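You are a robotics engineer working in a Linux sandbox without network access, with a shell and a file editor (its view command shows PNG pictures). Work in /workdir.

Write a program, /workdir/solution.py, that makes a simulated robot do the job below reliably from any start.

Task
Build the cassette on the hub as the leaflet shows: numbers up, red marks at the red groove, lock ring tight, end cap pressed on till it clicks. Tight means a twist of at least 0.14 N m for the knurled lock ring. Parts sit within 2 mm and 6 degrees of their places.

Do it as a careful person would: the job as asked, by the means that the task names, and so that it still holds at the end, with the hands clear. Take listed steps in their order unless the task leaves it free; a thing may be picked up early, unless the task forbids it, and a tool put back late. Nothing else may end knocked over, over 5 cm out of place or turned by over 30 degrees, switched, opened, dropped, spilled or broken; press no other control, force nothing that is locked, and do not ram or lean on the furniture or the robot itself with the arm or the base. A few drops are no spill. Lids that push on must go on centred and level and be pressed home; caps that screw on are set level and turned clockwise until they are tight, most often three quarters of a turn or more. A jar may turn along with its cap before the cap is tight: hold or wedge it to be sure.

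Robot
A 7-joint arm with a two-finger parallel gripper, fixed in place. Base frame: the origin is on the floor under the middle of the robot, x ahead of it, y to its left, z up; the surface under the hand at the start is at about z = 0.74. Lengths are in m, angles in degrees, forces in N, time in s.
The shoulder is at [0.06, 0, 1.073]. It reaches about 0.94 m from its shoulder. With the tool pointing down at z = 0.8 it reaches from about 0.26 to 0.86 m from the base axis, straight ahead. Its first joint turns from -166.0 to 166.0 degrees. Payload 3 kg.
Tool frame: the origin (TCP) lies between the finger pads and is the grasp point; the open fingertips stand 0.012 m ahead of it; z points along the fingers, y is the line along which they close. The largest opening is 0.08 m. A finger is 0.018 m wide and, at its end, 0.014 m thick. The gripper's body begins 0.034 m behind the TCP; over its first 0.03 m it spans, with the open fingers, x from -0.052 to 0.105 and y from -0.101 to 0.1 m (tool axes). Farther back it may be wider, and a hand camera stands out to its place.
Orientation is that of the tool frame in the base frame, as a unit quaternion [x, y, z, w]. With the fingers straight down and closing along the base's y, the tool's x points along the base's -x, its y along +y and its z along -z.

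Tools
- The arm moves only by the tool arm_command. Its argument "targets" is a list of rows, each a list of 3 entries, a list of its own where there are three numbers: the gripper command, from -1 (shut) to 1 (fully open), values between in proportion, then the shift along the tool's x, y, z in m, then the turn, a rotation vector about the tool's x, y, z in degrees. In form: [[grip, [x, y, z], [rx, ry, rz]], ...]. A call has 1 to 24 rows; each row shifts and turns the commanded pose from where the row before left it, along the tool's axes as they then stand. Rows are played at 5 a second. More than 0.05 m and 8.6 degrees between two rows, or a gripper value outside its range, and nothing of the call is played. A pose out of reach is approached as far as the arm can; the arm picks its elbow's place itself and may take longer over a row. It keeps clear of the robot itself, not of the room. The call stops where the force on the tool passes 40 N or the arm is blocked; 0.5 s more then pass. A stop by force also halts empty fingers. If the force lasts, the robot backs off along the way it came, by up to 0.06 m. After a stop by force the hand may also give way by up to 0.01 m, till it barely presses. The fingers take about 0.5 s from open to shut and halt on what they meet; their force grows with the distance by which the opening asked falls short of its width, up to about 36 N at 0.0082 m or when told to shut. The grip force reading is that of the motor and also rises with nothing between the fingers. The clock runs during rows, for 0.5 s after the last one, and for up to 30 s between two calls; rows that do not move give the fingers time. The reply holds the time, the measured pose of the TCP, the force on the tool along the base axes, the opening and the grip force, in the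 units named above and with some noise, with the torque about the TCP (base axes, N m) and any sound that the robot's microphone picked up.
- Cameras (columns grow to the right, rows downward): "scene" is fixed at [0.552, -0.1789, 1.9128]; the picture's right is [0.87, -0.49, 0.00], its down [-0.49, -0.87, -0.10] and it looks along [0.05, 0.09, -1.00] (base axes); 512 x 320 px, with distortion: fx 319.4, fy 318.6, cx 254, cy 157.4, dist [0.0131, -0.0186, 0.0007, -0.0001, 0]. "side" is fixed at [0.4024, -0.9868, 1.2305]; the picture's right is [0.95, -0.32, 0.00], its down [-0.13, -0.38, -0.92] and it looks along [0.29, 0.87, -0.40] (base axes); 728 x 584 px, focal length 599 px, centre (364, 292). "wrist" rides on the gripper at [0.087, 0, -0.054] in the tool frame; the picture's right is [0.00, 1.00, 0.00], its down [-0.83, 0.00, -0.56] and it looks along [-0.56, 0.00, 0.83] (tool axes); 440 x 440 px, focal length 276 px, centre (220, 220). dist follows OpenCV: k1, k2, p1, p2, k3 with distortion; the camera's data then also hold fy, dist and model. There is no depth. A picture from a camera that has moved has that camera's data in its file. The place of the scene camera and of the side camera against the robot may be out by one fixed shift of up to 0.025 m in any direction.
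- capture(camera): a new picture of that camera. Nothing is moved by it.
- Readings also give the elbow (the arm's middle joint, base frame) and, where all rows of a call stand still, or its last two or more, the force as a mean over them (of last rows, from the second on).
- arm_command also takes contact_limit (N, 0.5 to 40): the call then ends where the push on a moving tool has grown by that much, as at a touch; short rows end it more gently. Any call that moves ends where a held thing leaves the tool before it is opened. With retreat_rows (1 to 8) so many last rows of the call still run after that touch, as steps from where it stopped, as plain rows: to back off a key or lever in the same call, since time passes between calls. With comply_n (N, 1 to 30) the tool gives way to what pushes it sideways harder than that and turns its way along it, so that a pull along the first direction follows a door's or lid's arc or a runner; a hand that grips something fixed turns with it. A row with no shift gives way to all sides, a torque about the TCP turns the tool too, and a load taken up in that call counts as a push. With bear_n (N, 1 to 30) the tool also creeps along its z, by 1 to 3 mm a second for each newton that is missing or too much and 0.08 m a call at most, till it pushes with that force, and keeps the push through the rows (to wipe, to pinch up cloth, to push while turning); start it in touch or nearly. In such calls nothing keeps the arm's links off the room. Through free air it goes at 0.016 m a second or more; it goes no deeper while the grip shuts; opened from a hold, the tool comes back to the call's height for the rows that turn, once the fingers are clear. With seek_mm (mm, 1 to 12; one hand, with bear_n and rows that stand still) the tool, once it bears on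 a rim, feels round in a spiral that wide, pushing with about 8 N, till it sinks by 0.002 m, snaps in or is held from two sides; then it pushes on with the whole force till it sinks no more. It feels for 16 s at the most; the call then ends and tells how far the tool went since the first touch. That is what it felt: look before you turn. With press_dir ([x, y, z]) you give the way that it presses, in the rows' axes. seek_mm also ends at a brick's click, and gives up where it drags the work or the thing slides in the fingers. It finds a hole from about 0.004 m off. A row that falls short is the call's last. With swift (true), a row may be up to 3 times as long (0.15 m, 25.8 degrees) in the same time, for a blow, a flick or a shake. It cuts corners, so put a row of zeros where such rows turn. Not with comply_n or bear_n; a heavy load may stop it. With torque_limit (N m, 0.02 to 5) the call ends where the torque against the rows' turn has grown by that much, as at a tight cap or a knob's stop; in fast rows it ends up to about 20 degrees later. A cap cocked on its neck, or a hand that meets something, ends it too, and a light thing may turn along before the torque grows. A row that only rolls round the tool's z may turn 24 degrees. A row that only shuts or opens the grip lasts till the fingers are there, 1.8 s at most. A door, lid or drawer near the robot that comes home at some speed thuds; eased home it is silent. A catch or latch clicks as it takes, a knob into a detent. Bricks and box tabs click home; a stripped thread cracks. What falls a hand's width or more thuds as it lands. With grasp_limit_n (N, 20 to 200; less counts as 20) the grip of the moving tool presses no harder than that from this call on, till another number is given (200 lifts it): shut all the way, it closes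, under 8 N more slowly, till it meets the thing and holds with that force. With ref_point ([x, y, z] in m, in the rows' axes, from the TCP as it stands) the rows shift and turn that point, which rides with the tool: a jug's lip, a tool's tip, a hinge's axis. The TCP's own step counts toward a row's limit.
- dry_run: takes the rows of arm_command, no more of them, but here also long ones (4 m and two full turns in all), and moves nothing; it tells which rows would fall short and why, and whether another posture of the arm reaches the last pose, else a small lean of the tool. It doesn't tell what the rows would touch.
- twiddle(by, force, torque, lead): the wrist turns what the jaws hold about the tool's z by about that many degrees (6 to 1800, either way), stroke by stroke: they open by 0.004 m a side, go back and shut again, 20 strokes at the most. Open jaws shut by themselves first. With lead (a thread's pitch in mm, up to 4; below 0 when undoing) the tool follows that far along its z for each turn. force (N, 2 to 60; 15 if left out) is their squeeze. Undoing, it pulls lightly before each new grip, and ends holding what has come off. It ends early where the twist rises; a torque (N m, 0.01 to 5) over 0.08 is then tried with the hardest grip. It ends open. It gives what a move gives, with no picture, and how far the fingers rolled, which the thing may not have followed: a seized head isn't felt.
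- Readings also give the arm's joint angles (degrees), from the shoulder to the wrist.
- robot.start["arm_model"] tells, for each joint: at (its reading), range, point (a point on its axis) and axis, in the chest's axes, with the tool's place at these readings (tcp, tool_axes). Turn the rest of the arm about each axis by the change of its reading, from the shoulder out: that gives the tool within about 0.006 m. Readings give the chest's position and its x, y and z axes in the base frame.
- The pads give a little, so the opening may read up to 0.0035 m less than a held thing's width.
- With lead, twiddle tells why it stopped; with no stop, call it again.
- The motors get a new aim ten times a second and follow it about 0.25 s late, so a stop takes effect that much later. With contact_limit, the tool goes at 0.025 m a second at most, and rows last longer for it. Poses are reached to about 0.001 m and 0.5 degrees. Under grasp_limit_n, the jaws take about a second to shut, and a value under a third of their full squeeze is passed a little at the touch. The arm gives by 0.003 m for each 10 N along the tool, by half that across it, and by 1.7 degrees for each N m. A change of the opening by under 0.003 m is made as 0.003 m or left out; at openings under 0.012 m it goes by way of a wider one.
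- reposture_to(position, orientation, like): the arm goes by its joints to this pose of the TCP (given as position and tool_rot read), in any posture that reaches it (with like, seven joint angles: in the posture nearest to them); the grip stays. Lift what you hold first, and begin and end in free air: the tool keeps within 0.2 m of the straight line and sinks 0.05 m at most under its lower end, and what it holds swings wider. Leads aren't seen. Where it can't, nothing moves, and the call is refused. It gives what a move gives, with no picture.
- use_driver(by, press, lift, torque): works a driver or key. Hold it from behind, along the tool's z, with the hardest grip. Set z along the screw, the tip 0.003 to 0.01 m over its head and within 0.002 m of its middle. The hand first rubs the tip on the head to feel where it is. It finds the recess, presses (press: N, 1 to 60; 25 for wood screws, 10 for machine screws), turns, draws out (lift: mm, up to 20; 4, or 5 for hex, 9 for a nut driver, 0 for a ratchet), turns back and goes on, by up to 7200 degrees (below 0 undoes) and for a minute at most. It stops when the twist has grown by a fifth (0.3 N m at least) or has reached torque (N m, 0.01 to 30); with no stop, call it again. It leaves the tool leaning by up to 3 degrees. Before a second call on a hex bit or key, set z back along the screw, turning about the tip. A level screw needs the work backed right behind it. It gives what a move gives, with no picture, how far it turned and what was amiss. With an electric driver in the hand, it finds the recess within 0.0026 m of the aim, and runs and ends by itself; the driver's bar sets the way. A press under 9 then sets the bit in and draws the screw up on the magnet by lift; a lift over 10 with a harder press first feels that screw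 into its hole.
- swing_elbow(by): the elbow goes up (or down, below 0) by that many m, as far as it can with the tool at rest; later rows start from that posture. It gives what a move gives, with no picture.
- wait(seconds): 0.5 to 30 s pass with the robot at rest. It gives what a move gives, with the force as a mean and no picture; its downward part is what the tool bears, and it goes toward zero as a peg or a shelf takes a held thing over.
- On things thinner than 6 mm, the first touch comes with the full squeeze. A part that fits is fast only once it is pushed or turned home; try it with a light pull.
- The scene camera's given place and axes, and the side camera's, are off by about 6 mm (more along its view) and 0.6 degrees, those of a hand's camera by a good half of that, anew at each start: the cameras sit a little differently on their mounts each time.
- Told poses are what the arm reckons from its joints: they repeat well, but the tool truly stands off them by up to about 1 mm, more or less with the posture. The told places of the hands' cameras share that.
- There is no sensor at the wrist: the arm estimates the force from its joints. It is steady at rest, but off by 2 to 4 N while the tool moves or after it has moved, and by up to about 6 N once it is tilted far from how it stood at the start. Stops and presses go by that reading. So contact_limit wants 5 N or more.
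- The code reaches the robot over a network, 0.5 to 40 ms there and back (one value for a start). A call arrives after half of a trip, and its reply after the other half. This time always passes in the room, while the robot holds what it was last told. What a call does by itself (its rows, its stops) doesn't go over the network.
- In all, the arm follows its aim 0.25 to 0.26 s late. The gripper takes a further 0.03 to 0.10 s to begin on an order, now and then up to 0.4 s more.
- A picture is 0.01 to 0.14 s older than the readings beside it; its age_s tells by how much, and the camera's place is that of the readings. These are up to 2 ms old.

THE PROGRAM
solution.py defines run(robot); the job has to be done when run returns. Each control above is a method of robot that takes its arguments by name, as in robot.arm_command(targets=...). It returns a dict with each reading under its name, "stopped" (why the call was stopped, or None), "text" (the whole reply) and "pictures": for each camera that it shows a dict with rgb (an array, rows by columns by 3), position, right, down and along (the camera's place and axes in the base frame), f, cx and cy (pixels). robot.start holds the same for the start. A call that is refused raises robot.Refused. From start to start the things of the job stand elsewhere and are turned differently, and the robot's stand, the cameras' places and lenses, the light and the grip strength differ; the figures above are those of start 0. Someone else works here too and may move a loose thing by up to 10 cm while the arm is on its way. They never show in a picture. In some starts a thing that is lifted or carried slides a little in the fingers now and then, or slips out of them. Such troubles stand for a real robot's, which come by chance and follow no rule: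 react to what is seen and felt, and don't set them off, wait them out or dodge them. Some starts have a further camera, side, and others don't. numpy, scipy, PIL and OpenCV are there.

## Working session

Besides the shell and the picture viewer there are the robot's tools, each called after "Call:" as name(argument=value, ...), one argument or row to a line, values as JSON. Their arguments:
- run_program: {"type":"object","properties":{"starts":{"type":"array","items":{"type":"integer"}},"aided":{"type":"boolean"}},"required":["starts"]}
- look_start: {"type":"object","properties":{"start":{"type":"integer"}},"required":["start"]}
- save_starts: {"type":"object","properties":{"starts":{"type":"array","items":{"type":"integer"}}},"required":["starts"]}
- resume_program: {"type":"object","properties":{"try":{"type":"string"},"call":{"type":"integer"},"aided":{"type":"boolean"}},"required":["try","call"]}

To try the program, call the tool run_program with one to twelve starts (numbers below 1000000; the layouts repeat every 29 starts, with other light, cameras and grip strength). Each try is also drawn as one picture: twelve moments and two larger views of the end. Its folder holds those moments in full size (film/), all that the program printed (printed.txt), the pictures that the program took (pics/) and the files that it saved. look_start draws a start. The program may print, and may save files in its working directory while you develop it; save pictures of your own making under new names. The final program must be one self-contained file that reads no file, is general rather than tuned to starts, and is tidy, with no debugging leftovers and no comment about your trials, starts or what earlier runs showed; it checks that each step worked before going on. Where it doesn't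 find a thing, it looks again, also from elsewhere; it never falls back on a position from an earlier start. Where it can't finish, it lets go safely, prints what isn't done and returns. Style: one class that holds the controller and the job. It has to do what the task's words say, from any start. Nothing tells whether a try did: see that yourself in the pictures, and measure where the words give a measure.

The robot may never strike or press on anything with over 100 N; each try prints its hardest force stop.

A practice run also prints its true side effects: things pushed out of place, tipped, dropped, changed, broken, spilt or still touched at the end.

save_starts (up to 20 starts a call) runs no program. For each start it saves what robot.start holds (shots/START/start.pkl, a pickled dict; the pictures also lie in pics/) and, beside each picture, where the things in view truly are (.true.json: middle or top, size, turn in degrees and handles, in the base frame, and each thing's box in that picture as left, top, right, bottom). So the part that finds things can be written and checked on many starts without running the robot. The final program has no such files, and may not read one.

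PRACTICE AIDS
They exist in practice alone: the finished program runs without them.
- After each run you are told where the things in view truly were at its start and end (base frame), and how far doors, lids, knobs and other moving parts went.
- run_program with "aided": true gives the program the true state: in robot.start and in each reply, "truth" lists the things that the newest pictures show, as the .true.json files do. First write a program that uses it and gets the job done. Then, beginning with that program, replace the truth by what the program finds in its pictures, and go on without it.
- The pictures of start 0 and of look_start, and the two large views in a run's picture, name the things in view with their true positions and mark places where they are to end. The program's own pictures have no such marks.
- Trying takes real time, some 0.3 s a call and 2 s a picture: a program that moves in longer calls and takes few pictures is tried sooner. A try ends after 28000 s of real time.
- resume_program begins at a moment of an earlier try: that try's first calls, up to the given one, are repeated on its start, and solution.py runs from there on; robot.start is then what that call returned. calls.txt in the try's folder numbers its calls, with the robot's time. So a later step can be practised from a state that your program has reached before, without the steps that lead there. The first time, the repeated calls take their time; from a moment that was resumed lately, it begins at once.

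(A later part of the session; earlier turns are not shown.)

Call:
run_program(
  starts=[0,1,2,3,4,5,6,7,8,9,10,11],
  aided=true,
)

```text
start 0: the program ran to its end; ended at 5 s after 6 calls; force stops 0; side effects: none; picture: runs/011_start0/film.png
truly, at the start (base frame, m): spoke guard middle [0.693, 0.269, 0.765], turned -95.0 degrees; gold shim middle [0.586, 0.198, 0.765], turned -95.0 degrees; thirty-two tooth sprocket middle [0.681, -0.313, 0.765], turned -108.0 degrees; black spacer middle [0.439, 0.071, 0.765], turned -95.0 degrees; twenty-nine tooth sprocket middle [0.688, 0.104, 0.765], turned -45.0 degrees; black spacer middle [0.446, 0.146, 0.765], turned -95.0 degrees; twenty-six tooth sprocket middle [0.741, -0.457, 0.765], turned -53.0 degrees; black spacer middle [0.447, -0.317, 0.765], turned -73.0 degrees; twenty-three tooth sprocket middle [0.542, 0.102, 0.765], turned -120.0 degrees; black spacer middle [0.469, -0.389, 0.765], turned -73.0 degrees; twenty tooth sprocket middle [0.624, -0.519, 0.765], turned -13.0 degrees; black spacer middle [0.491, -0.461, 0.765], turned -73.0 degrees; eighteen tooth sprocket middle [0.552, 0.312, 0.765], turned -65.0 degrees; black spacer middle [0.513, -0.532, 0.765], turned -73.0 degrees; sixteen tooth sprocket middle [0.538, -0.309, 0.765], turned -128.0 degrees; black spacer middle [0.459, 0.29, 0.765], turned -95.0 degrees
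truly, at the end (base frame, m): spoke guard middle [0.693, 0.269, 0.765], turned -95.0 degrees; gold shim middle [0.586, 0.198, 0.765], turned -95.0 degrees; thirty-two tooth sprocket middle [0.681, -0.313, 0.765], turned -108.0 degrees; black spacer middle [0.439, 0.071, 0.765], turned -95.0 degrees; twenty-nine tooth sprocket middle [0.688, 0.104, 0.765], turned -45.0 degrees; black spacer middle [0.446, 0.146, 0.765], turned -95.0 degrees; twenty-six tooth sprocket middle [0.741, -0.457, 0.765], turned -53.0 degrees; black spacer middle [0.447, -0.317, 0.765], turned -73.0 degrees; twenty-three tooth sprocket middle [0.542, 0.102, 0.765], turned -120.0 degrees; black spacer middle [0.469, -0.389, 0.765], turned -73.0 degrees; twenty tooth sprocket middle [0.624, -0.519, 0.765], turned -13.0 degrees; black spacer middle [0.491, -0.461, 0.765], turned -73.0 degrees; eighteen tooth sprocket middle [0.552, 0.312, 0.765], turned -65.0 degrees; black spacer middle [0.513, -0.532, 0.765], turned -73.0 degrees; sixteen tooth sprocket middle [0.538, -0.309, 0.765], turned -128.0 degrees; black spacer middle [0.459, 0.29, 0.765], turned -95.0 degrees
repost [ 28.   5.   0. 107.   0.  86.   0.] 0.0000 t 1.5 [0.5176, 0.2431, 1.0845] err [-0.  -0.2 -0.4] 0.40 F [-1.4, -0.6, 0.2] T [0.16, -0.18, 0.16] op 0.0799 0.0 [28.1, 5.6, -0.1, 106.9, 0.0, 85.7, -0.2]
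repost [ -8.   5.   0. 107.   0.  86.   0.] 0.0000 t 3.5 [0.5732, -0.0726, 1.0849] err [-0.  -0.5 -0. ] 0.27 F [-1.5, -0.3, 1.3] T [0.38, -0.19, 0.08] op 0.0799 0.0 [-5.2, 5.6, -2.9, 106.9, 0.3, 85.7, 0.0]
repost [-42.   5.   0. 107.   0.  86.   0.] 0.0000 t 5.2 [0.4438, -0.3474, 1.0853] err [-1.4 -0.6  0.4] 0.25 F [-0.3, 0.8, 0.6] T [0.16, -0.14, 0.07] op 0.0799 0.0 [-34.4, 5.4, -8.1, 107.1, 0.9, 85.6, -0.8]

start 1: the program ran to its end; ended at 7 s after 6 calls; force stops 0; side effects: none; picture: runs/011_start1/film.png
truly, at the start (base frame, m): spoke guard middle [0.752, 0.366, 0.765], turned -89.0 degrees; gold shim middle [0.654, 0.283, 0.765], turned -89.0 degrees; thirty-two tooth sprocket middle [0.749, -0.206, 0.765], turned -128.0 degrees; black spacer middle [0.522, 0.141, 0.765], turned -89.0 degrees; twenty-nine tooth sprocket middle [0.765, 0.201, 0.765], turned -39.0 degrees; black spacer middle [0.52, 0.216, 0.765], turned -89.0 degrees; twenty-six tooth sprocket middle [0.756, -0.362, 0.765], turned -73.0 degrees; black spacer middle [0.527, -0.131, 0.765], turned -93.0 degrees; twenty-three tooth sprocket middle [0.621, 0.183, 0.765], turned -114.0 degrees; black spacer middle [0.524, -0.206, 0.765], turned -93.0 degrees; twenty tooth sprocket middle [0.625, -0.38, 0.765], turned -33.0 degrees; black spacer middle [0.52, -0.281, 0.765], turned -93.0 degrees; eighteen tooth sprocket middle [0.606, 0.393, 0.765], turned -59.0 degrees; black spacer middle [0.516, -0.356, 0.765], turned -93.0 degrees; sixteen tooth sprocket middle [0.616, -0.154, 0.765], turned -148.0 degrees; black spacer middle [0.517, 0.361, 0.765], turned -89.0 degrees
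truly, at the end (base frame, m): spoke guard middle [0.752, 0.366, 0.765], turned -89.0 degrees; gold shim middle [0.654, 0.283, 0.765], turned -89.0 degrees; thirty-two tooth sprocket middle [0.749, -0.206, 0.765], turned -128.0 degrees; black spacer middle [0.522, 0.141, 0.765], turned -89.0 degrees; twenty-nine tooth sprocket middle [0.765, 0.201, 0.765], turned -39.0 degrees; black spacer middle [0.52, 0.216, 0.765], turned -89.0 degrees; twenty-six tooth sprocket middle [0.756, -0.362, 0.765], turned -73.0 degrees; black spacer middle [0.527, -0.131, 0.765], turned -93.0 degrees; twenty-three tooth sprocket middle [0.621, 0.183, 0.765], turned -114.0 degrees; black spacer middle [0.524, -0.206, 0.765], turned -93.0 degrees; twenty tooth sprocket middle [0.625, -0.38, 0.765], turned -33.0 degrees; black spacer middle [0.52, -0.281, 0.765], turned -93.0 degrees; eighteen tooth sprocket middle [0.606, 0.393, 0.765], turned -59.0 degrees; black spacer middle [0.516, -0.356, 0.765], turned -93.0 degrees; sixteen tooth sprocket middle [0.616, -0.154, 0.765], turned -148.0 degrees; black spacer middle [0.517, 0.361, 0.765], turned -89.0 degrees
repost [ 28.   5.   0. 107.   0.  86.   0.] 0.0000 t 2.4 [0.5176, 0.2429, 1.0851] err [-0.  -0.4  0.2] 0.16 F [0.7, 0.4, 0.1] T [-0.04, 0.13, 0.06] op 0.0801 0.1 [31.3, 5.5, -3.4, 107.0, 0.4, 85.5, -0.2]
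repost [ -8.   5.   0. 107.   0.  86.   0.] 0.0000 t 5.0 [0.573, -0.0712, 1.0847] err [-0.2  0.9 -0.2] 0.24 F [1.0, 0.9, -1.0] T [0.0, -0.07, 0.04] op 0.0801 0.1 [-8.2, 5.5, 0.3, 107.0, -0.1, 85.6, -0.1]
repost [-42.   5.   0. 107.   0.  86.   0.] 0.0000 t 6.7 [0.4447, -0.3459, 1.0849] err [-0.5  0.9 -0. ] 0.01 F [0.7, 0.3, -0.6] T [-0.03, -0.08, 0.01] op 0.0801 0.1 [-39.5, 5.3, -2.5, 107.3, 0.2, 85.5, -0.2]

start 2: the program ran to its end; ended at 7 s after 6 calls; force stops 0; side effects: none; picture: runs/011_start2/film.png
truly, at the start (base frame, m): spoke guard middle [0.684, 0.351, 0.765], turned -85.0 degrees; gold shim middle [0.592, 0.261, 0.765], turned -85.0 degrees; thirty-two tooth sprocket middle [0.655, -0.178, 0.765], turned -114.0 degrees; black spacer middle [0.471, 0.109, 0.765], turned -85.0 degrees; twenty-nine tooth sprocket middle [0.71, 0.187, 0.765], turned -35.0 degrees; black spacer middle [0.464, 0.183, 0.765], turned -85.0 degrees; twenty-six tooth sprocket middle [0.699, -0.327, 0.765], turned -59.0 degrees; black spacer middle [0.422, -0.157, 0.765], turned -79.0 degrees; twenty-three tooth sprocket middle [0.567, 0.159, 0.765], turned -110.0 degrees; black spacer middle [0.436, -0.231, 0.765], turned -79.0 degrees; twenty tooth sprocket middle [0.576, -0.376, 0.765], turned -19.0 degrees; black spacer middle [0.45, -0.304, 0.765], turned -79.0 degrees; eighteen tooth sprocket middle [0.537, 0.367, 0.765], turned -55.0 degrees; black spacer middle [0.464, -0.378, 0.765], turned -79.0 degrees; sixteen tooth sprocket middle [0.513, -0.158, 0.765], turned -134.0 degrees; black spacer middle [0.451, 0.328, 0.765], turned -85.0 degrees
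truly, at the end (base frame, m): spoke guard middle [0.684, 0.351, 0.765], turned -85.0 degrees; gold shim middle [0.592, 0.261, 0.765], turned -85.0 degrees; thirty-two tooth sprocket middle [0.655, -0.178, 0.765], turned -114.0 degrees; black spacer middle [0.471, 0.109, 0.765], turned -85.0 degrees; twenty-nine tooth sprocket middle [0.71, 0.187, 0.765], turned -35.0 degrees; black spacer middle [0.464, 0.183, 0.765], turned -85.0 degrees; twenty-six tooth sprocket middle [0.699, -0.327, 0.765], turned -59.0 degrees; black spacer middle [0.422, -0.157, 0.765], turned -79.0 degrees; twenty-three tooth sprocket middle [0.567, 0.159, 0.765], turned -110.0 degrees; black spacer middle [0.436, -0.231, 0.765], turned -79.0 degrees; twenty tooth sprocket middle [0.576, -0.376, 0.765], turned -19.0 degrees; black spacer middle [0.45, -0.304, 0.765], turned -79.0 degrees; eighteen tooth sprocket middle [0.537, 0.367, 0.765], turned -55.0 degrees; black spacer middle [0.464, -0.378, 0.765], turned -79.0 degrees; sixteen tooth sprocket middle [0.513, -0.158, 0.765], turned -134.0 degrees; black spacer middle [0.451, 0.328, 0.765], turned -85.0 degrees
repost [ 28.   5.   0. 107.  -0.  85.  -0.] 0.0000 t 2.6 [0.5177, 0.2431, 1.0845] err [ 0.1 -0.2 -0.4] 0.19 F [-0.2, -1.5, -0.1] T [0.13, -0.14, 0.01] op 0.08 0.1 [29.3, 5.4, -1.4, 107.1, 0.0, 85.4, -0.2]
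repost [ -8.   5.   0. 107.  -0.  85.  -0.] 0.0000 t 5.1 [0.5734, -0.0714, 1.0845] err [ 0.2  0.7 -0.4] 0.24 F [1.1, -0.2, -1.0] T [-0.01, 0.11, -0.12] op 0.08 0.0 [-3.2, 5.5, -4.9, 107.0, 0.3, 85.5, -0.4]
repost [-42.   5.   0. 107.  -0.  85.  -0.] 0.0000 t 6.8 [0.4447, -0.3465, 1.0848] err [-0.5  0.3 -0.1] 0.10 F [0.5, -0.7, -1.3] T [0.27, -0.04, -0.08] op 0.08 0.1 [-40.4, 5.4, -1.6, 107.1, 0.1, 85.5, -0.2]

start 3: the program ran to its end; ended at 6 s after 6 calls; force stops 0; side effects: none; picture: runs/011_start3/film.png
truly, at the start (base frame, m): spoke guard middle [0.749, 0.134, 0.765], turned -89.0 degrees; gold shim middle [0.651, 0.051, 0.765], turned -89.0 degrees; thirty-two tooth sprocket middle [0.714, -0.437, 0.765], turned -130.0 degrees; black spacer middle [0.519, -0.092, 0.765], turned -89.0 degrees; twenty-nine tooth sprocket middle [0.763, -0.03, 0.765], turned -39.0 degrees; black spacer middle [0.517, -0.017, 0.765], turned -89.0 degrees; twenty-six tooth sprocket middle [0.716, -0.593, 0.765], turned -75.0 degrees; black spacer middle [0.496, -0.353, 0.765], turned -95.0 degrees; twenty-three tooth sprocket middle [0.618, -0.049, 0.765], turned -114.0 degrees; black spacer middle [0.489, -0.428, 0.765], turned -95.0 degrees; twenty tooth sprocket middle [0.584, -0.606, 0.765], turned -35.0 degrees; black spacer middle [0.483, -0.503, 0.765], turned -95.0 degrees; eighteen tooth sprocket middle [0.603, 0.161, 0.765], turned -59.0 degrees; black spacer middle [0.476, -0.577, 0.765], turned -95.0 degrees; sixteen tooth sprocket middle [0.583, -0.379, 0.765], turned -150.0 degrees; black spacer middle [0.514, 0.128, 0.765], turned -89.0 degrees
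truly, at the end (base frame, m): spoke guard middle [0.749, 0.134, 0.765], turned -89.0 degrees; gold shim middle [0.651, 0.051, 0.765], turned -89.0 degrees; thirty-two tooth sprocket middle [0.714, -0.437, 0.765], turned -130.0 degrees; black spacer middle [0.519, -0.092, 0.765], turned -89.0 degrees; twenty-nine tooth sprocket middle [0.763, -0.03, 0.765], turned -39.0 degrees; black spacer middle [0.517, -0.017, 0.765], turned -89.0 degrees; twenty-six tooth sprocket middle [0.716, -0.593, 0.765], turned -75.0 degrees; black spacer middle [0.496, -0.353, 0.765], turned -95.0 degrees; twenty-three tooth sprocket middle [0.618, -0.049, 0.765], turned -114.0 degrees; black spacer middle [0.489, -0.428, 0.765], turned -95.0 degrees; twenty tooth sprocket middle [0.584, -0.606, 0.765], turned -35.0 degrees; black spacer middle [0.483, -0.503, 0.765], turned -95.0 degrees; eighteen tooth sprocket middle [0.603, 0.161, 0.765], turned -59.0 degrees; black spacer middle [0.476, -0.577, 0.765], turned -95.0 degrees; sixteen tooth sprocket middle [0.583, -0.379, 0.765], turned -150.0 degrees; black spacer middle [0.514, 0.128, 0.765], turned -89.0 degrees
repost [ 28.   5.   0. 107.  -0.  85.  -0.] 0.0000 t 1.5 [0.5179, 0.2435, 1.0846] err [ 0.3  0.2 -0.3] 0.34 F [1.3, 1.1, -0.6] T [-0.21, 0.15, -0.16] op 0.08 0.0 [27.1, 5.5, 1.0, 107.0, -0.3, 85.5, 0.0]
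repost [ -8.   5.   0. 107.  -0.  85.  -0.] 0.0000 t 3.4 [0.5729, -0.0724, 1.0852] err [-0.3 -0.3  0.3] 0.27 F [-0.2, 1.3, -1.5] T [-0.04, -0.03, 0.0] op 0.08 0.0 [-2.2, 5.3, -6.0, 107.3, 0.5, 85.3, -0.5]
repost [-42.   5.   0. 107.  -0.  85.  -0.] 0.0000 t 5.9 [0.4456, -0.3457, 1.0847] err [ 0.4  1.1 -0.2] 0.16 F [1.0, 1.2, -0.7] T [-0.09, 0.06, -0.03] op 0.08 0.0 [-39.6, 5.5, -2.4, 107.0, 0.2, 85.6, 0.0]

start 4: the program ran to its end; ended at 5 s after 6 calls; force stops 0; side effects: none; picture: runs/011_start4/film.png
truly, at the start (base frame, m): spoke guard middle [0.649, 0.217, 0.765], turned -72.0 degrees; gold shim middle [0.578, 0.11, 0.765], turned -72.0 degrees; thirty-two tooth sprocket middle [0.735, -0.369, 0.765], turned -115.0 degrees; black spacer middle [0.492, -0.064, 0.765], turned -72.0 degrees; twenty-nine tooth sprocket middle [0.708, 0.063, 0.765], turned -22.0 degrees; black spacer middle [0.469, 0.007, 0.765], turned -72.0 degrees; twenty-six tooth sprocket middle [0.776, -0.519, 0.765], turned -60.0 degrees; black spacer middle [0.502, -0.345, 0.765], turned -80.0 degrees; twenty-three tooth sprocket middle [0.575, 0.005, 0.765], turned -97.0 degrees; black spacer middle [0.515, -0.419, 0.765], turned -80.0 degrees; twenty tooth sprocket middle [0.653, -0.567, 0.765], turned -20.0 degrees; black spacer middle [0.528, -0.493, 0.765], turned -80.0 degrees; eighteen tooth sprocket middle [0.501, 0.202, 0.765], turned -42.0 degrees; black spacer middle [0.541, -0.567, 0.765], turned -80.0 degrees; sixteen tooth sprocket middle [0.593, -0.348, 0.765], turned -135.0 degrees; black spacer middle [0.425, 0.145, 0.765], turned -72.0 degrees
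truly, at the end (base frame, m): spoke guard middle [0.649, 0.217, 0.765], turned -72.0 degrees; gold shim middle [0.578, 0.11, 0.765], turned -72.0 degrees; thirty-two tooth sprocket middle [0.735, -0.369, 0.765], turned -115.0 degrees; black spacer middle [0.492, -0.064, 0.765], turned -72.0 degrees; twenty-nine tooth sprocket middle [0.708, 0.063, 0.765], turned -22.0 degrees; black spacer middle [0.469, 0.007, 0.765], turned -72.0 degrees; twenty-six tooth sprocket middle [0.776, -0.519, 0.765], turned -60.0 degrees; black spacer middle [0.502, -0.345, 0.765], turned -80.0 degrees; twenty-three tooth sprocket middle [0.575, 0.005, 0.765], turned -97.0 degrees; black spacer middle [0.515, -0.419, 0.765], turned -80.0 degrees; twenty tooth sprocket middle [0.653, -0.567, 0.765], turned -20.0 degrees; black spacer middle [0.528, -0.493, 0.765], turned -80.0 degrees; eighteen tooth sprocket middle [0.501, 0.202, 0.765], turned -42.0 degrees; black spacer middle [0.541, -0.567, 0.765], turned -80.0 degrees; sixteen tooth sprocket middle [0.593, -0.348, 0.765], turned -135.0 degrees; black spacer middle [0.425, 0.145, 0.765], turned -72.0 degrees
repost [ 28.   5.   0. 107.  -0.  86.   0.] 0.0000 t 1.9 [0.5177, 0.2436, 1.0846] err [ 0.1  0.3 -0.3] 0.24 F [0.9, -1.1, -1.0] T [0.11, 0.16, -0.06] op 0.08 0.0 [23.2, 5.5, 5.0, 107.0, -0.4, 85.5, 0.6]
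repost [ -8.   5.   0. 107.  -0.  86.   0.] 0.0000 t 3.7 [0.5729, -0.073, 1.0855] err [-0.3 -0.9  0.6] 0.02 F [-0.2, 1.5, 0.4] T [-0.14, -0.04, 0.06] op 0.08 0.1 [-6.8, 5.5, -1.4, 106.9, 0.1, 85.6, -0.2]
repost [-42.   5.   0. 107.  -0.  86.   0.] 0.0000 t 5.4 [0.4448, -0.3472, 1.0851] err [-0.4 -0.4  0.2] 0.30 F [1.6, -0.7, -0.4] T [0.05, 0.1, 0.03] op 0.08 0.1 [-40.8, 5.6, -1.3, 106.8, 0.1, 85.8, 0.0]

start 5: the program ran to its end; ended at 7 s after 6 calls; force stops 0; side effects: none; picture: runs/011_start5/film.png
truly, at the start (base frame, m): spoke guard middle [0.764, 0.124, 0.765], turned -96.0 degrees; gold shim middle [0.656, 0.054, 0.765], turned -96.0 degrees; thirty-two tooth sprocket middle [0.678, -0.39, 0.765], turned -108.0 degrees; black spacer middle [0.507, -0.072, 0.765], turned -96.0 degrees; twenty-nine tooth sprocket middle [0.757, -0.041, 0.765], turned -46.0 degrees; black spacer middle [0.515, 0.003, 0.765], turned -96.0 degrees; twenty-six tooth sprocket middle [0.737, -0.534, 0.765], turned -53.0 degrees; black spacer middle [0.444, -0.394, 0.765], turned -73.0 degrees; twenty-three tooth sprocket middle [0.611, -0.042, 0.765], turned -121.0 degrees; black spacer middle [0.466, -0.465, 0.765], turned -73.0 degrees; twenty tooth sprocket middle [0.62, -0.596, 0.765], turned -13.0 degrees; black spacer middle [0.487, -0.537, 0.765], turned -73.0 degrees; eighteen tooth sprocket middle [0.623, 0.168, 0.765], turned -66.0 degrees; black spacer middle [0.509, -0.609, 0.765], turned -73.0 degrees; sixteen tooth sprocket middle [0.535, -0.385, 0.765], turned -128.0 degrees; black spacer middle [0.53, 0.147, 0.765], turned -96.0 degrees
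truly, at the end (base frame, m): spoke guard middle [0.764, 0.124, 0.765], turned -96.0 degrees; gold shim middle [0.656, 0.054, 0.765], turned -96.0 degrees; thirty-two tooth sprocket middle [0.678, -0.39, 0.765], turned -108.0 degrees; black spacer middle [0.507, -0.072, 0.765], turned -96.0 degrees; twenty-nine tooth sprocket middle [0.757, -0.041, 0.765], turned -46.0 degrees; black spacer middle [0.515, 0.003, 0.765], turned -96.0 degrees; twenty-six tooth sprocket middle [0.737, -0.534, 0.765], turned -53.0 degrees; black spacer middle [0.444, -0.394, 0.765], turned -73.0 degrees; twenty-three tooth sprocket middle [0.611, -0.042, 0.765], turned -121.0 degrees; black spacer middle [0.466, -0.465, 0.765], turned -73.0 degrees; twenty tooth sprocket middle [0.62, -0.596, 0.765], turned -13.0 degrees; black spacer middle [0.487, -0.537, 0.765], turned -73.0 degrees; eighteen tooth sprocket middle [0.623, 0.168, 0.765], turned -66.0 degrees; black spacer middle [0.509, -0.609, 0.765], turned -73.0 degrees; sixteen tooth sprocket middle [0.535, -0.385, 0.765], turned -128.0 degrees; black spacer middle [0.53, 0.147, 0.765], turned -96.0 degrees
repost [ 28.   5.   0. 107.   0.  86.   0.] 0.0000 t 2.7 [0.5174, 0.2423, 1.0852] err [-0.2 -1.   0.3] 0.35 F [-0.5, 0.7, -1.7] T [-0.09, 0.03, 0.07] op 0.08 0.2 [21.4, 5.3, 6.7, 107.2, -0.5, 85.4, 0.7]
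repost [ -8.   5.   0. 107.   0.  86.   0.] 0.0000 t 4.5 [0.5731, -0.0746, 1.0852] err [-0.1 -2.5  0.3] 0.13 F [0.6, 0.4, -1.3] T [-0.14, 0.27, 0.1] op 0.08 0.2 [-8.0, 5.5, -0.2, 107.0, 0.0, 85.5, -0.2]
repost [-42.   5.   0. 107.   0.  86.   0.] 0.0000 t 7.0 [0.4446, -0.3471, 1.0853] err [-0.6 -0.3  0.4] 0.31 F [0.6, 1.2, -1.6] T [-0.19, 0.14, 0.18] op 0.08 0.0 [-42.5, 5.5, 0.5, 106.9, -0.1, 85.7, -0.2]

start 6: the program ran to its end; ended at 6 s after 6 calls; force stops 0; side effects: none; picture: runs/011_start6/film.png
truly, at the start (base frame, m): spoke guard middle [0.712, 0.176, 0.765], turned -91.0 degrees; gold shim middle [0.611, 0.097, 0.765], turned -91.0 degrees; thirty-two tooth sprocket middle [0.719, -0.425, 0.765], turned -136.0 degrees; black spacer middle [0.473, -0.04, 0.765], turned -91.0 degrees; twenty-nine tooth sprocket middle [0.719, 0.011, 0.765], turned -41.0 degrees; black spacer middle [0.474, 0.035, 0.765], turned -91.0 degrees; twenty-six tooth sprocket middle [0.705, -0.58, 0.765], turned -81.0 degrees; black spacer middle [0.51, -0.32, 0.765], turned -101.0 degrees; twenty-three tooth sprocket middle [0.574, -0.001, 0.765], turned -116.0 degrees; black spacer middle [0.496, -0.394, 0.765], turned -101.0 degrees; twenty tooth sprocket middle [0.573, -0.581, 0.765], turned -41.0 degrees; black spacer middle [0.482, -0.468, 0.765], turned -101.0 degrees; eighteen tooth sprocket middle [0.568, 0.209, 0.765], turned -61.0 degrees; black spacer middle [0.468, -0.541, 0.765], turned -101.0 degrees; sixteen tooth sprocket middle [0.595, -0.355, 0.765], turned -156.0 degrees; black spacer middle [0.477, 0.18, 0.765], turned -91.0 degrees
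truly, at the end (base frame, m): spoke guard middle [0.712, 0.176, 0.765], turned -91.0 degrees; gold shim middle [0.611, 0.097, 0.765], turned -91.0 degrees; thirty-two tooth sprocket middle [0.719, -0.425, 0.765], turned -136.0 degrees; black spacer middle [0.473, -0.04, 0.765], turned -91.0 degrees; twenty-nine tooth sprocket middle [0.719, 0.011, 0.765], turned -41.0 degrees; black spacer middle [0.474, 0.035, 0.765], turned -91.0 degrees; twenty-six tooth sprocket middle [0.705, -0.58, 0.765], turned -81.0 degrees; black spacer middle [0.51, -0.32, 0.765], turned -101.0 degrees; twenty-three tooth sprocket middle [0.574, -0.001, 0.765], turned -116.0 degrees; black spacer middle [0.496, -0.394, 0.765], turned -101.0 degrees; twenty tooth sprocket middle [0.573, -0.581, 0.765], turned -41.0 degrees; black spacer middle [0.482, -0.468, 0.765], turned -101.0 degrees; eighteen tooth sprocket middle [0.568, 0.209, 0.765], turned -61.0 degrees; black spacer middle [0.468, -0.541, 0.765], turned -101.0 degrees; sixteen tooth sprocket middle [0.595, -0.355, 0.765], turned -156.0 degrees; black spacer middle [0.477, 0.18, 0.765], turned -91.0 degrees
repost [ 28.   5.   0. 107.  -0.  86.   0.] 0.0000 t 2.0 [0.5176, 0.244, 1.0848] err [-0.   0.7 -0.1] 0.16 F [-0.2, 1.1, -1.0] T [-0.21, 0.08, 0.29] op 0.08 0.0 [22.8, 5.5, 5.5, 107.0, -0.5, 85.5, 0.6]
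repost [ -8.   5.   0. 107.  -0.  86.   0.] 0.0000 t 3.8 [0.5731, -0.073, 1.0852] err [-0.1 -0.9  0.3] 0.55 F [-1.3, 1.4, -1.4] T [-0.16, 0.24, 0.11] op 0.08 0.1 [-7.3, 5.6, -0.9, 106.8, 0.4, 85.8, 0.0]
repost [-42.   5.   0. 107.  -0.  86.   0.] 0.0000 t 6.3 [0.4461, -0.346, 1.0848] err [ 0.9  0.8 -0.1] 0.26 F [-0.5, -0.3, 0.9] T [0.01, 0.23, 0.08] op 0.08 0.1 [-37.1, 5.5, -5.0, 107.1, 0.3, 85.5, -0.2]

start 7: the program ran to its end; ended at 6 s after 6 calls; force stops 0; side effects: none; picture: runs/011_start7/film.png
truly, at the start (base frame, m): spoke guard middle [0.748, 0.375, 0.765], turned -91.0 degrees; gold shim middle [0.647, 0.296, 0.765], turned -91.0 degrees; thirty-two tooth sprocket middle [0.754, -0.247, 0.765], turned -127.0 degrees; black spacer middle [0.511, 0.158, 0.765], turned -91.0 degrees; twenty-nine tooth sprocket middle [0.756, 0.21, 0.765], turned -41.0 degrees; black spacer middle [0.511, 0.233, 0.765], turned -91.0 degrees; twenty-six tooth sprocket middle [0.763, -0.402, 0.765], turned -72.0 degrees; black spacer middle [0.532, -0.174, 0.765], turned -92.0 degrees; twenty-three tooth sprocket middle [0.611, 0.197, 0.765], turned -116.0 degrees; black spacer middle [0.529, -0.249, 0.765], turned -92.0 degrees; twenty tooth sprocket middle [0.632, -0.422, 0.765], turned -32.0 degrees; black spacer middle [0.526, -0.324, 0.765], turned -92.0 degrees; eighteen tooth sprocket middle [0.604, 0.407, 0.765], turned -61.0 degrees; black spacer middle [0.523, -0.399, 0.765], turned -92.0 degrees; sixteen tooth sprocket middle [0.62, -0.196, 0.765], turned -147.0 degrees; black spacer middle [0.513, 0.378, 0.765], turned -91.0 degrees
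truly, at the end (base frame, m): spoke guard middle [0.748, 0.375, 0.765], turned -91.0 degrees; gold shim middle [0.647, 0.296, 0.765], turned -91.0 degrees; thirty-two tooth sprocket middle [0.754, -0.247, 0.765], turned -127.0 degrees; black spacer middle [0.511, 0.158, 0.765], turned -91.0 degrees; twenty-nine tooth sprocket middle [0.756, 0.21, 0.765], turned -41.0 degrees; black spacer middle [0.511, 0.233, 0.765], turned -91.0 degrees; twenty-six tooth sprocket middle [0.763, -0.402, 0.765], turned -72.0 degrees; black spacer middle [0.532, -0.174, 0.765], turned -92.0 degrees; twenty-three tooth sprocket middle [0.611, 0.197, 0.765], turned -116.0 degrees; black spacer middle [0.529, -0.249, 0.765], turned -92.0 degrees; twenty tooth sprocket middle [0.632, -0.422, 0.765], turned -32.0 degrees; black spacer middle [0.526, -0.324, 0.765], turned -92.0 degrees; eighteen tooth sprocket middle [0.604, 0.407, 0.765], turned -61.0 degrees; black spacer middle [0.523, -0.399, 0.765], turned -92.0 degrees; sixteen tooth sprocket middle [0.62, -0.196, 0.765], turned -147.0 degrees; black spacer middle [0.513, 0.378, 0.765], turned -91.0 degrees
repost [ 28.   5.   0. 107.   0.  85.  -0.] 0.0000 t 1.4 [0.5181, 0.243, 1.085] err [ 0.5 -0.3  0.1] 0.04 F [-2.4, -1.7, 0.6] T [0.19, -0.22, -0.05] op 0.08 0.1 [26.0, 5.4, 2.0, 107.1, -0.2, 85.5, 0.1]
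repost [ -8.   5.   0. 107.   0.  85.  -0.] 0.0000 t 3.9 [0.5735, -0.0719, 1.0852] err [0.3 0.2 0.3] 0.27 F [0.4, -2.8, 2.5] T [0.37, 0.1, -0.19] op 0.08 0.0 [-3.4, 5.6, -4.8, 106.8, 0.3, 85.7, -0.4]
repost [-42.   5.   0. 107.   0.  85.  -0.] 0.0000 t 5.8 [0.445, -0.3467, 1.0853] err [-0.2  0.1  0.4] 0.23 F [-1.5, -1.3, 1.1] T [0.15, 0.0, -0.12] op 0.08 0.0 [-33.7, 5.6, -8.6, 106.9, 0.7, 85.7, -0.4]

start 8: the program ran to its end; ended at 7 s after 6 calls; force stops 0; side effects: none; picture: runs/011_start8/film.png
truly, at the start (base frame, m): spoke guard middle [0.749, 0.308, 0.765], turned -85.0 degrees; gold shim middle [0.655, 0.22, 0.765], turned -85.0 degrees; thirty-two tooth sprocket middle [0.751, -0.278, 0.765], turned -122.0 degrees; black spacer middle [0.532, 0.069, 0.765], turned -85.0 degrees; twenty-nine tooth sprocket middle [0.772, 0.144, 0.765], turned -35.0 degrees; black spacer middle [0.526, 0.144, 0.765], turned -85.0 degrees; twenty-six tooth sprocket middle [0.773, -0.433, 0.765], turned -67.0 degrees; black spacer middle [0.523, -0.225, 0.765], turned -87.0 degrees; twenty-three tooth sprocket middle [0.628, 0.118, 0.765], turned -110.0 degrees; black spacer middle [0.527, -0.299, 0.765], turned -87.0 degrees; twenty tooth sprocket middle [0.644, -0.464, 0.765], turned -27.0 degrees; black spacer middle [0.53, -0.374, 0.765], turned -87.0 degrees; eighteen tooth sprocket middle [0.602, 0.326, 0.765], turned -55.0 degrees; black spacer middle [0.534, -0.449, 0.765], turned -87.0 degrees; sixteen tooth sprocket middle [0.613, -0.239, 0.765], turned -142.0 degrees; black spacer middle [0.514, 0.289, 0.765], turned -85.0 degrees
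truly, at the end (base frame, m): spoke guard middle [0.749, 0.308, 0.765], turned -85.0 degrees; gold shim middle [0.655, 0.22, 0.765], turned -85.0 degrees; thirty-two tooth sprocket middle [0.751, -0.278, 0.765], turned -122.0 degrees; black spacer middle [0.532, 0.069, 0.765], turned -85.0 degrees; twenty-nine tooth sprocket middle [0.772, 0.144, 0.765], turned -35.0 degrees; black spacer middle [0.526, 0.144, 0.765], turned -85.0 degrees; twenty-six tooth sprocket middle [0.773, -0.433, 0.765], turned -67.0 degrees; black spacer middle [0.523, -0.225, 0.765], turned -87.0 degrees; twenty-three tooth sprocket middle [0.628, 0.118, 0.765], turned -110.0 degrees; black spacer middle [0.527, -0.299, 0.765], turned -87.0 degrees; twenty tooth sprocket middle [0.644, -0.464, 0.765], turned -27.0 degrees; black spacer middle [0.53, -0.374, 0.765], turned -87.0 degrees; eighteen tooth sprocket middle [0.602, 0.326, 0.765], turned -55.0 degrees; black spacer middle [0.534, -0.449, 0.765], turned -87.0 degrees; sixteen tooth sprocket middle [0.613, -0.239, 0.765], turned -142.0 degrees; black spacer middle [0.514, 0.289, 0.765], turned -85.0 degrees
repost [ 28.   5.   0. 107.   0.  86.   0.] 0.0000 t 2.1 [0.5177, 0.2444, 1.0846] err [ 0.1  1.1 -0.3] 0.20 F [-0.8, -2.3, -0.9] T [0.07, -0.18, -0.18] op 0.0799 0.1 [23.3, 5.6, 4.9, 106.9, -0.3, 85.6, 0.4]
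repost [ -8.   5.   0. 107.   0.  86.   0.] 0.0000 t 4.0 [0.5728, -0.0729, 1.0847] err [-0.4 -0.8 -0.2] 0.11 F [-0.9, 0.6, 0.0] T [-0.06, -0.15, -0.15] op 0.0799 0.1 [-5.7, 5.4, -2.4, 107.2, 0.1, 85.4, -0.2]
repost [-42.   5.   0. 107.   0.  86.   0.] 0.0000 t 6.5 [0.4455, -0.3463, 1.0851] err [0.3 0.5 0.2] 0.27 F [1.1, -0.8, 0.3] T [0.07, -0.14, -0.26] op 0.0799 0.1 [-38.8, 5.6, -3.3, 106.8, 0.3, 85.7, -0.1]

start 9: the program ran to its end; ended at 6 s after 6 calls; force stops 0; side effects: none; picture: runs/011_start9/film.png
truly, at the start (base frame, m): spoke guard middle [0.747, 0.372, 0.765], turned -84.0 degrees; gold shim middle [0.656, 0.281, 0.765], turned -84.0 degrees; thirty-two tooth sprocket middle [0.703, -0.165, 0.765], turned -121.0 degrees; black spacer middle [0.536, 0.128, 0.765], turned -84.0 degrees; twenty-nine tooth sprocket middle [0.774, 0.209, 0.765], turned -34.0 degrees; black spacer middle [0.529, 0.203, 0.765], turned -84.0 degrees; twenty-six tooth sprocket middle [0.728, -0.319, 0.765], turned -66.0 degrees; black spacer middle [0.474, -0.116, 0.765], turned -86.0 degrees; twenty-three tooth sprocket middle [0.632, 0.179, 0.765], turned -109.0 degrees; black spacer middle [0.479, -0.191, 0.765], turned -86.0 degrees; twenty tooth sprocket middle [0.6, -0.352, 0.765], turned -26.0 degrees; black spacer middle [0.484, -0.265, 0.765], turned -86.0 degrees; eighteen tooth sprocket middle [0.6, 0.387, 0.765], turned -54.0 degrees; black spacer middle [0.489, -0.34, 0.765], turned -86.0 degrees; sixteen tooth sprocket middle [0.565, -0.128, 0.765], turned -141.0 degrees; black spacer middle [0.514, 0.347, 0.765], turned -84.0 degrees
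truly, at the end (base frame, m): spoke guard middle [0.747, 0.372, 0.765], turned -84.0 degrees; gold shim middle [0.656, 0.281, 0.765], turned -84.0 degrees; thirty-two tooth sprocket middle [0.703, -0.165, 0.765], turned -121.0 degrees; black spacer middle [0.536, 0.128, 0.765], turned -84.0 degrees; twenty-nine tooth sprocket middle [0.774, 0.209, 0.765], turned -34.0 degrees; black spacer middle [0.529, 0.203, 0.765], turned -84.0 degrees; twenty-six tooth sprocket middle [0.728, -0.319, 0.765], turned -66.0 degrees; black spacer middle [0.474, -0.116, 0.765], turned -86.0 degrees; twenty-three tooth sprocket middle [0.632, 0.179, 0.765], turned -109.0 degrees; black spacer middle [0.479, -0.191, 0.765], turned -86.0 degrees; twenty tooth sprocket middle [0.6, -0.352, 0.765], turned -26.0 degrees; black spacer middle [0.484, -0.265, 0.765], turned -86.0 degrees; eighteen tooth sprocket middle [0.6, 0.387, 0.765], turned -54.0 degrees; black spacer middle [0.489, -0.34, 0.765], turned -86.0 degrees; sixteen tooth sprocket middle [0.565, -0.128, 0.765], turned -141.0 degrees; black spacer middle [0.514, 0.347, 0.765], turned -84.0 degrees
repost [ 28.   5.   0. 107.   0.  86.  -0.] 0.0000 t 2.0 [0.5173, 0.2434, 1.0849] err [-0.3  0.1 -0. ] 0.30 F [-0.3, 1.0, -1.4] T [-0.19, -0.04, 0.07] op 0.0799 0.1 [24.4, 5.6, 3.9, 106.9, -0.5, 85.7, 0.5]
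repost [ -8.   5.   0. 107.   0.  86.  -0.] 0.0000 t 4.5 [0.5731, -0.0713, 1.0851] err [-0.1  0.8  0.2] 0.15 F [-0.1, 0.4, -0.1] T [-0.2, 0.08, 0.13] op 0.0799 0.0 [-6.4, 5.5, -1.6, 107.0, 0.1, 85.6, 0.0]
repost [-42.   5.   0. 107.   0.  86.  -0.] 0.0000 t 6.2 [0.4442, -0.3468, 1.0847] err [-1.  -0.  -0.2] 0.17 F [-0.7, 2.1, 0.9] T [-0.36, 0.09, 0.16] op 0.0799 0.1 [-36.4, 5.4, -5.8, 107.2, 0.4, 85.4, -0.3]

start 10: the program ran to its end; ended at 7 s after 6 calls; force stops 0; side effects: none; picture: runs/011_start10/film.png
truly, at the start (base frame, m): spoke guard middle [0.671, 0.319, 0.765], turned -95.0 degrees; gold shim middle [0.564, 0.249, 0.765], turned -95.0 degrees; thirty-two tooth sprocket middle [0.612, -0.243, 0.765], turned -101.0 degrees; black spacer middle [0.416, 0.122, 0.765], turned -95.0 degrees; twenty-nine tooth sprocket middle [0.665, 0.154, 0.765], turned -45.0 degrees; black spacer middle [0.423, 0.197, 0.765], turned -95.0 degrees; twenty-six tooth sprocket middle [0.688, -0.379, 0.765], turned -46.0 degrees; black spacer middle [0.38, -0.274, 0.765], turned -66.0 degrees; twenty-three tooth sprocket middle [0.519, 0.153, 0.765], turned -120.0 degrees; black spacer middle [0.41, -0.343, 0.765], turned -66.0 degrees; twenty tooth sprocket middle [0.579, -0.454, 0.765], turned -6.0 degrees; black spacer middle [0.44, -0.412, 0.765], turned -66.0 degrees; eighteen tooth sprocket middle [0.529, 0.363, 0.765], turned -65.0 degrees; black spacer middle [0.47, -0.48, 0.765], turned -66.0 degrees; sixteen tooth sprocket middle [0.47, -0.255, 0.765], turned -121.0 degrees; black spacer middle [0.437, 0.341, 0.765], turned -95.0 degrees
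truly, at the end (base frame, m): spoke guard middle [0.671, 0.319, 0.765], turned -95.0 degrees; gold shim middle [0.564, 0.249, 0.765], turned -95.0 degrees; thirty-two tooth sprocket middle [0.612, -0.243, 0.765], turned -101.0 degrees; black spacer middle [0.416, 0.122, 0.765], turned -95.0 degrees; twenty-nine tooth sprocket middle [0.665, 0.154, 0.765], turned -45.0 degrees; black spacer middle [0.423, 0.197, 0.765], turned -95.0 degrees; twenty-six tooth sprocket middle [0.688, -0.379, 0.765], turned -46.0 degrees; black spacer middle [0.38, -0.274, 0.765], turned -66.0 degrees; twenty-three tooth sprocket middle [0.519, 0.153, 0.765], turned -120.0 degrees; black spacer middle [0.41, -0.343, 0.765], turned -66.0 degrees; twenty tooth sprocket middle [0.579, -0.454, 0.765], turned -6.0 degrees; black spacer middle [0.44, -0.412, 0.765], turned -66.0 degrees; eighteen tooth sprocket middle [0.529, 0.363, 0.765], turned -65.0 degrees; black spacer middle [0.47, -0.48, 0.765], turned -66.0 degrees; sixteen tooth sprocket middle [0.47, -0.255, 0.765], turned -121.0 degrees; black spacer middle [0.437, 0.341, 0.765], turned -95.0 degrees
repost [ 28.   5.   0. 107.  -0.  86.  -0.] 0.0000 t 2.2 [0.5178, 0.2428, 1.085] err [ 0.2 -0.5  0.1] 0.04 F [0.4, 0.4, -1.1] T [-0.09, 0.15, -0.32] op 0.0799 0.1 [25.9, 5.4, 2.1, 107.1, -0.2, 85.5, 0.1]
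repost [ -8.   5.   0. 107.  -0.  86.  -0.] 0.0000 t 4.7 [0.5739, -0.0719, 1.0852] err [0.7 0.2 0.3] 0.26 F [0.2, 1.0, -0.5] T [0.02, -0.15, -0.15] op 0.0799 0.0 [-3.5, 5.5, -4.6, 107.0, 0.3, 85.5, -0.5]
repost [-42.   5.   0. 107.  -0.  86.  -0.] 0.0000 t 6.6 [0.4456, -0.3472, 1.0849] err [ 0.4 -0.4 -0. ] 0.12 F [-0.3, 1.7, -0.3] T [-0.11, 0.02, 0.11] op 0.0799 0.0 [-41.7, 5.5, -0.2, 107.0, 0.0, 85.4, 0.0]

start 11: the program ran to its end; ended at 6 s after 6 calls; force stops 0; side effects: none; picture: runs/011_start11/film.png
truly, at the start (base frame, m): spoke guard middle [0.864, 0.317, 0.765], turned -95.0 degrees; gold shim middle [0.757, 0.246, 0.765], turned -95.0 degrees; thirty-two tooth sprocket middle [0.828, -0.207, 0.765], turned -116.0 degrees; black spacer middle [0.61, 0.118, 0.765], turned -95.0 degrees; twenty-nine tooth sprocket middle [0.859, 0.152, 0.765], turned -45.0 degrees; black spacer middle [0.617, 0.193, 0.765], turned -95.0 degrees; twenty-six tooth sprocket middle [0.866, -0.358, 0.765], turned -61.0 degrees; black spacer middle [0.596, -0.177, 0.765], turned -81.0 degrees; twenty-three tooth sprocket middle [0.713, 0.15, 0.765], turned -120.0 degrees; black spacer middle [0.607, -0.251, 0.765], turned -81.0 degrees; twenty tooth sprocket middle [0.741, -0.402, 0.765], turned -21.0 degrees; black spacer middle [0.618, -0.325, 0.765], turned -81.0 degrees; eighteen tooth sprocket middle [0.722, 0.36, 0.765], turned -65.0 degrees; black spacer middle [0.629, -0.399, 0.765], turned -81.0 degrees; sixteen tooth sprocket middle [0.687, -0.182, 0.765], turned -136.0 degrees; black spacer middle [0.63, 0.338, 0.765], turned -95.0 degrees
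truly, at the end (base frame, m): spoke guard middle [0.864, 0.317, 0.765], turned -95.0 degrees; gold shim middle [0.757, 0.246, 0.765], turned -95.0 degrees; thirty-two tooth sprocket middle [0.828, -0.207, 0.765], turned -116.0 degrees; black spacer middle [0.61, 0.118, 0.765], turned -95.0 degrees; twenty-nine tooth sprocket middle [0.859, 0.152, 0.765], turned -45.0 degrees; black spacer middle [0.617, 0.193, 0.765], turned -95.0 degrees; twenty-six tooth sprocket middle [0.866, -0.358, 0.765], turned -61.0 degrees; black spacer middle [0.596, -0.177, 0.765], turned -81.0 degrees; twenty-three tooth sprocket middle [0.713, 0.15, 0.765], turned -120.0 degrees; black spacer middle [0.607, -0.251, 0.765], turned -81.0 degrees; twenty tooth sprocket middle [0.741, -0.402, 0.765], turned -21.0 degrees; black spacer middle [0.618, -0.325, 0.765], turned -81.0 degrees; eighteen tooth sprocket middle [0.722, 0.36, 0.765], turned -65.0 degrees; black spacer middle [0.629, -0.399, 0.765], turned -81.0 degrees; sixteen tooth sprocket middle [0.687, -0.182, 0.765], turned -136.0 degrees; black spacer middle [0.63, 0.338, 0.765], turned -95.0 degrees
repost [ 28.   5.   0. 107.   0.  86.  -0.] 0.0000 t 1.4 [0.5182, 0.2435, 1.0855] err [0.6 0.2 0.6] 0.17 F [0.7, 0.8, -0.4] T [-0.13, -0.07, 0.01] op 0.08 0.1 [28.0, 5.6, -0.1, 106.8, 0.2, 85.8, -0.2]
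repost [ -8.   5.   0. 107.   0.  86.  -0.] 0.0000 t 4.0 [0.5735, -0.071, 1.0853] err [0.3 1.1 0.4] 0.26 F [0.1, 3.2, -0.3] T [-0.4, -0.06, 0.16] op 0.08 0.0 [-5.1, 5.4, -2.9, 107.1, 0.2, 85.4, -0.2]
repost [-42.   5.   0. 107.   0.  86.  -0.] 0.0000 t 5.8 [0.445, -0.3463, 1.085] err [-0.2  0.5  0.1] 0.17 F [0.8, 1.7, -0.6] T [-0.18, 0.0, 0.11] op 0.08 0.0 [-32.8, 5.4, -9.5, 107.2, 0.7, 85.4, -0.5]
```

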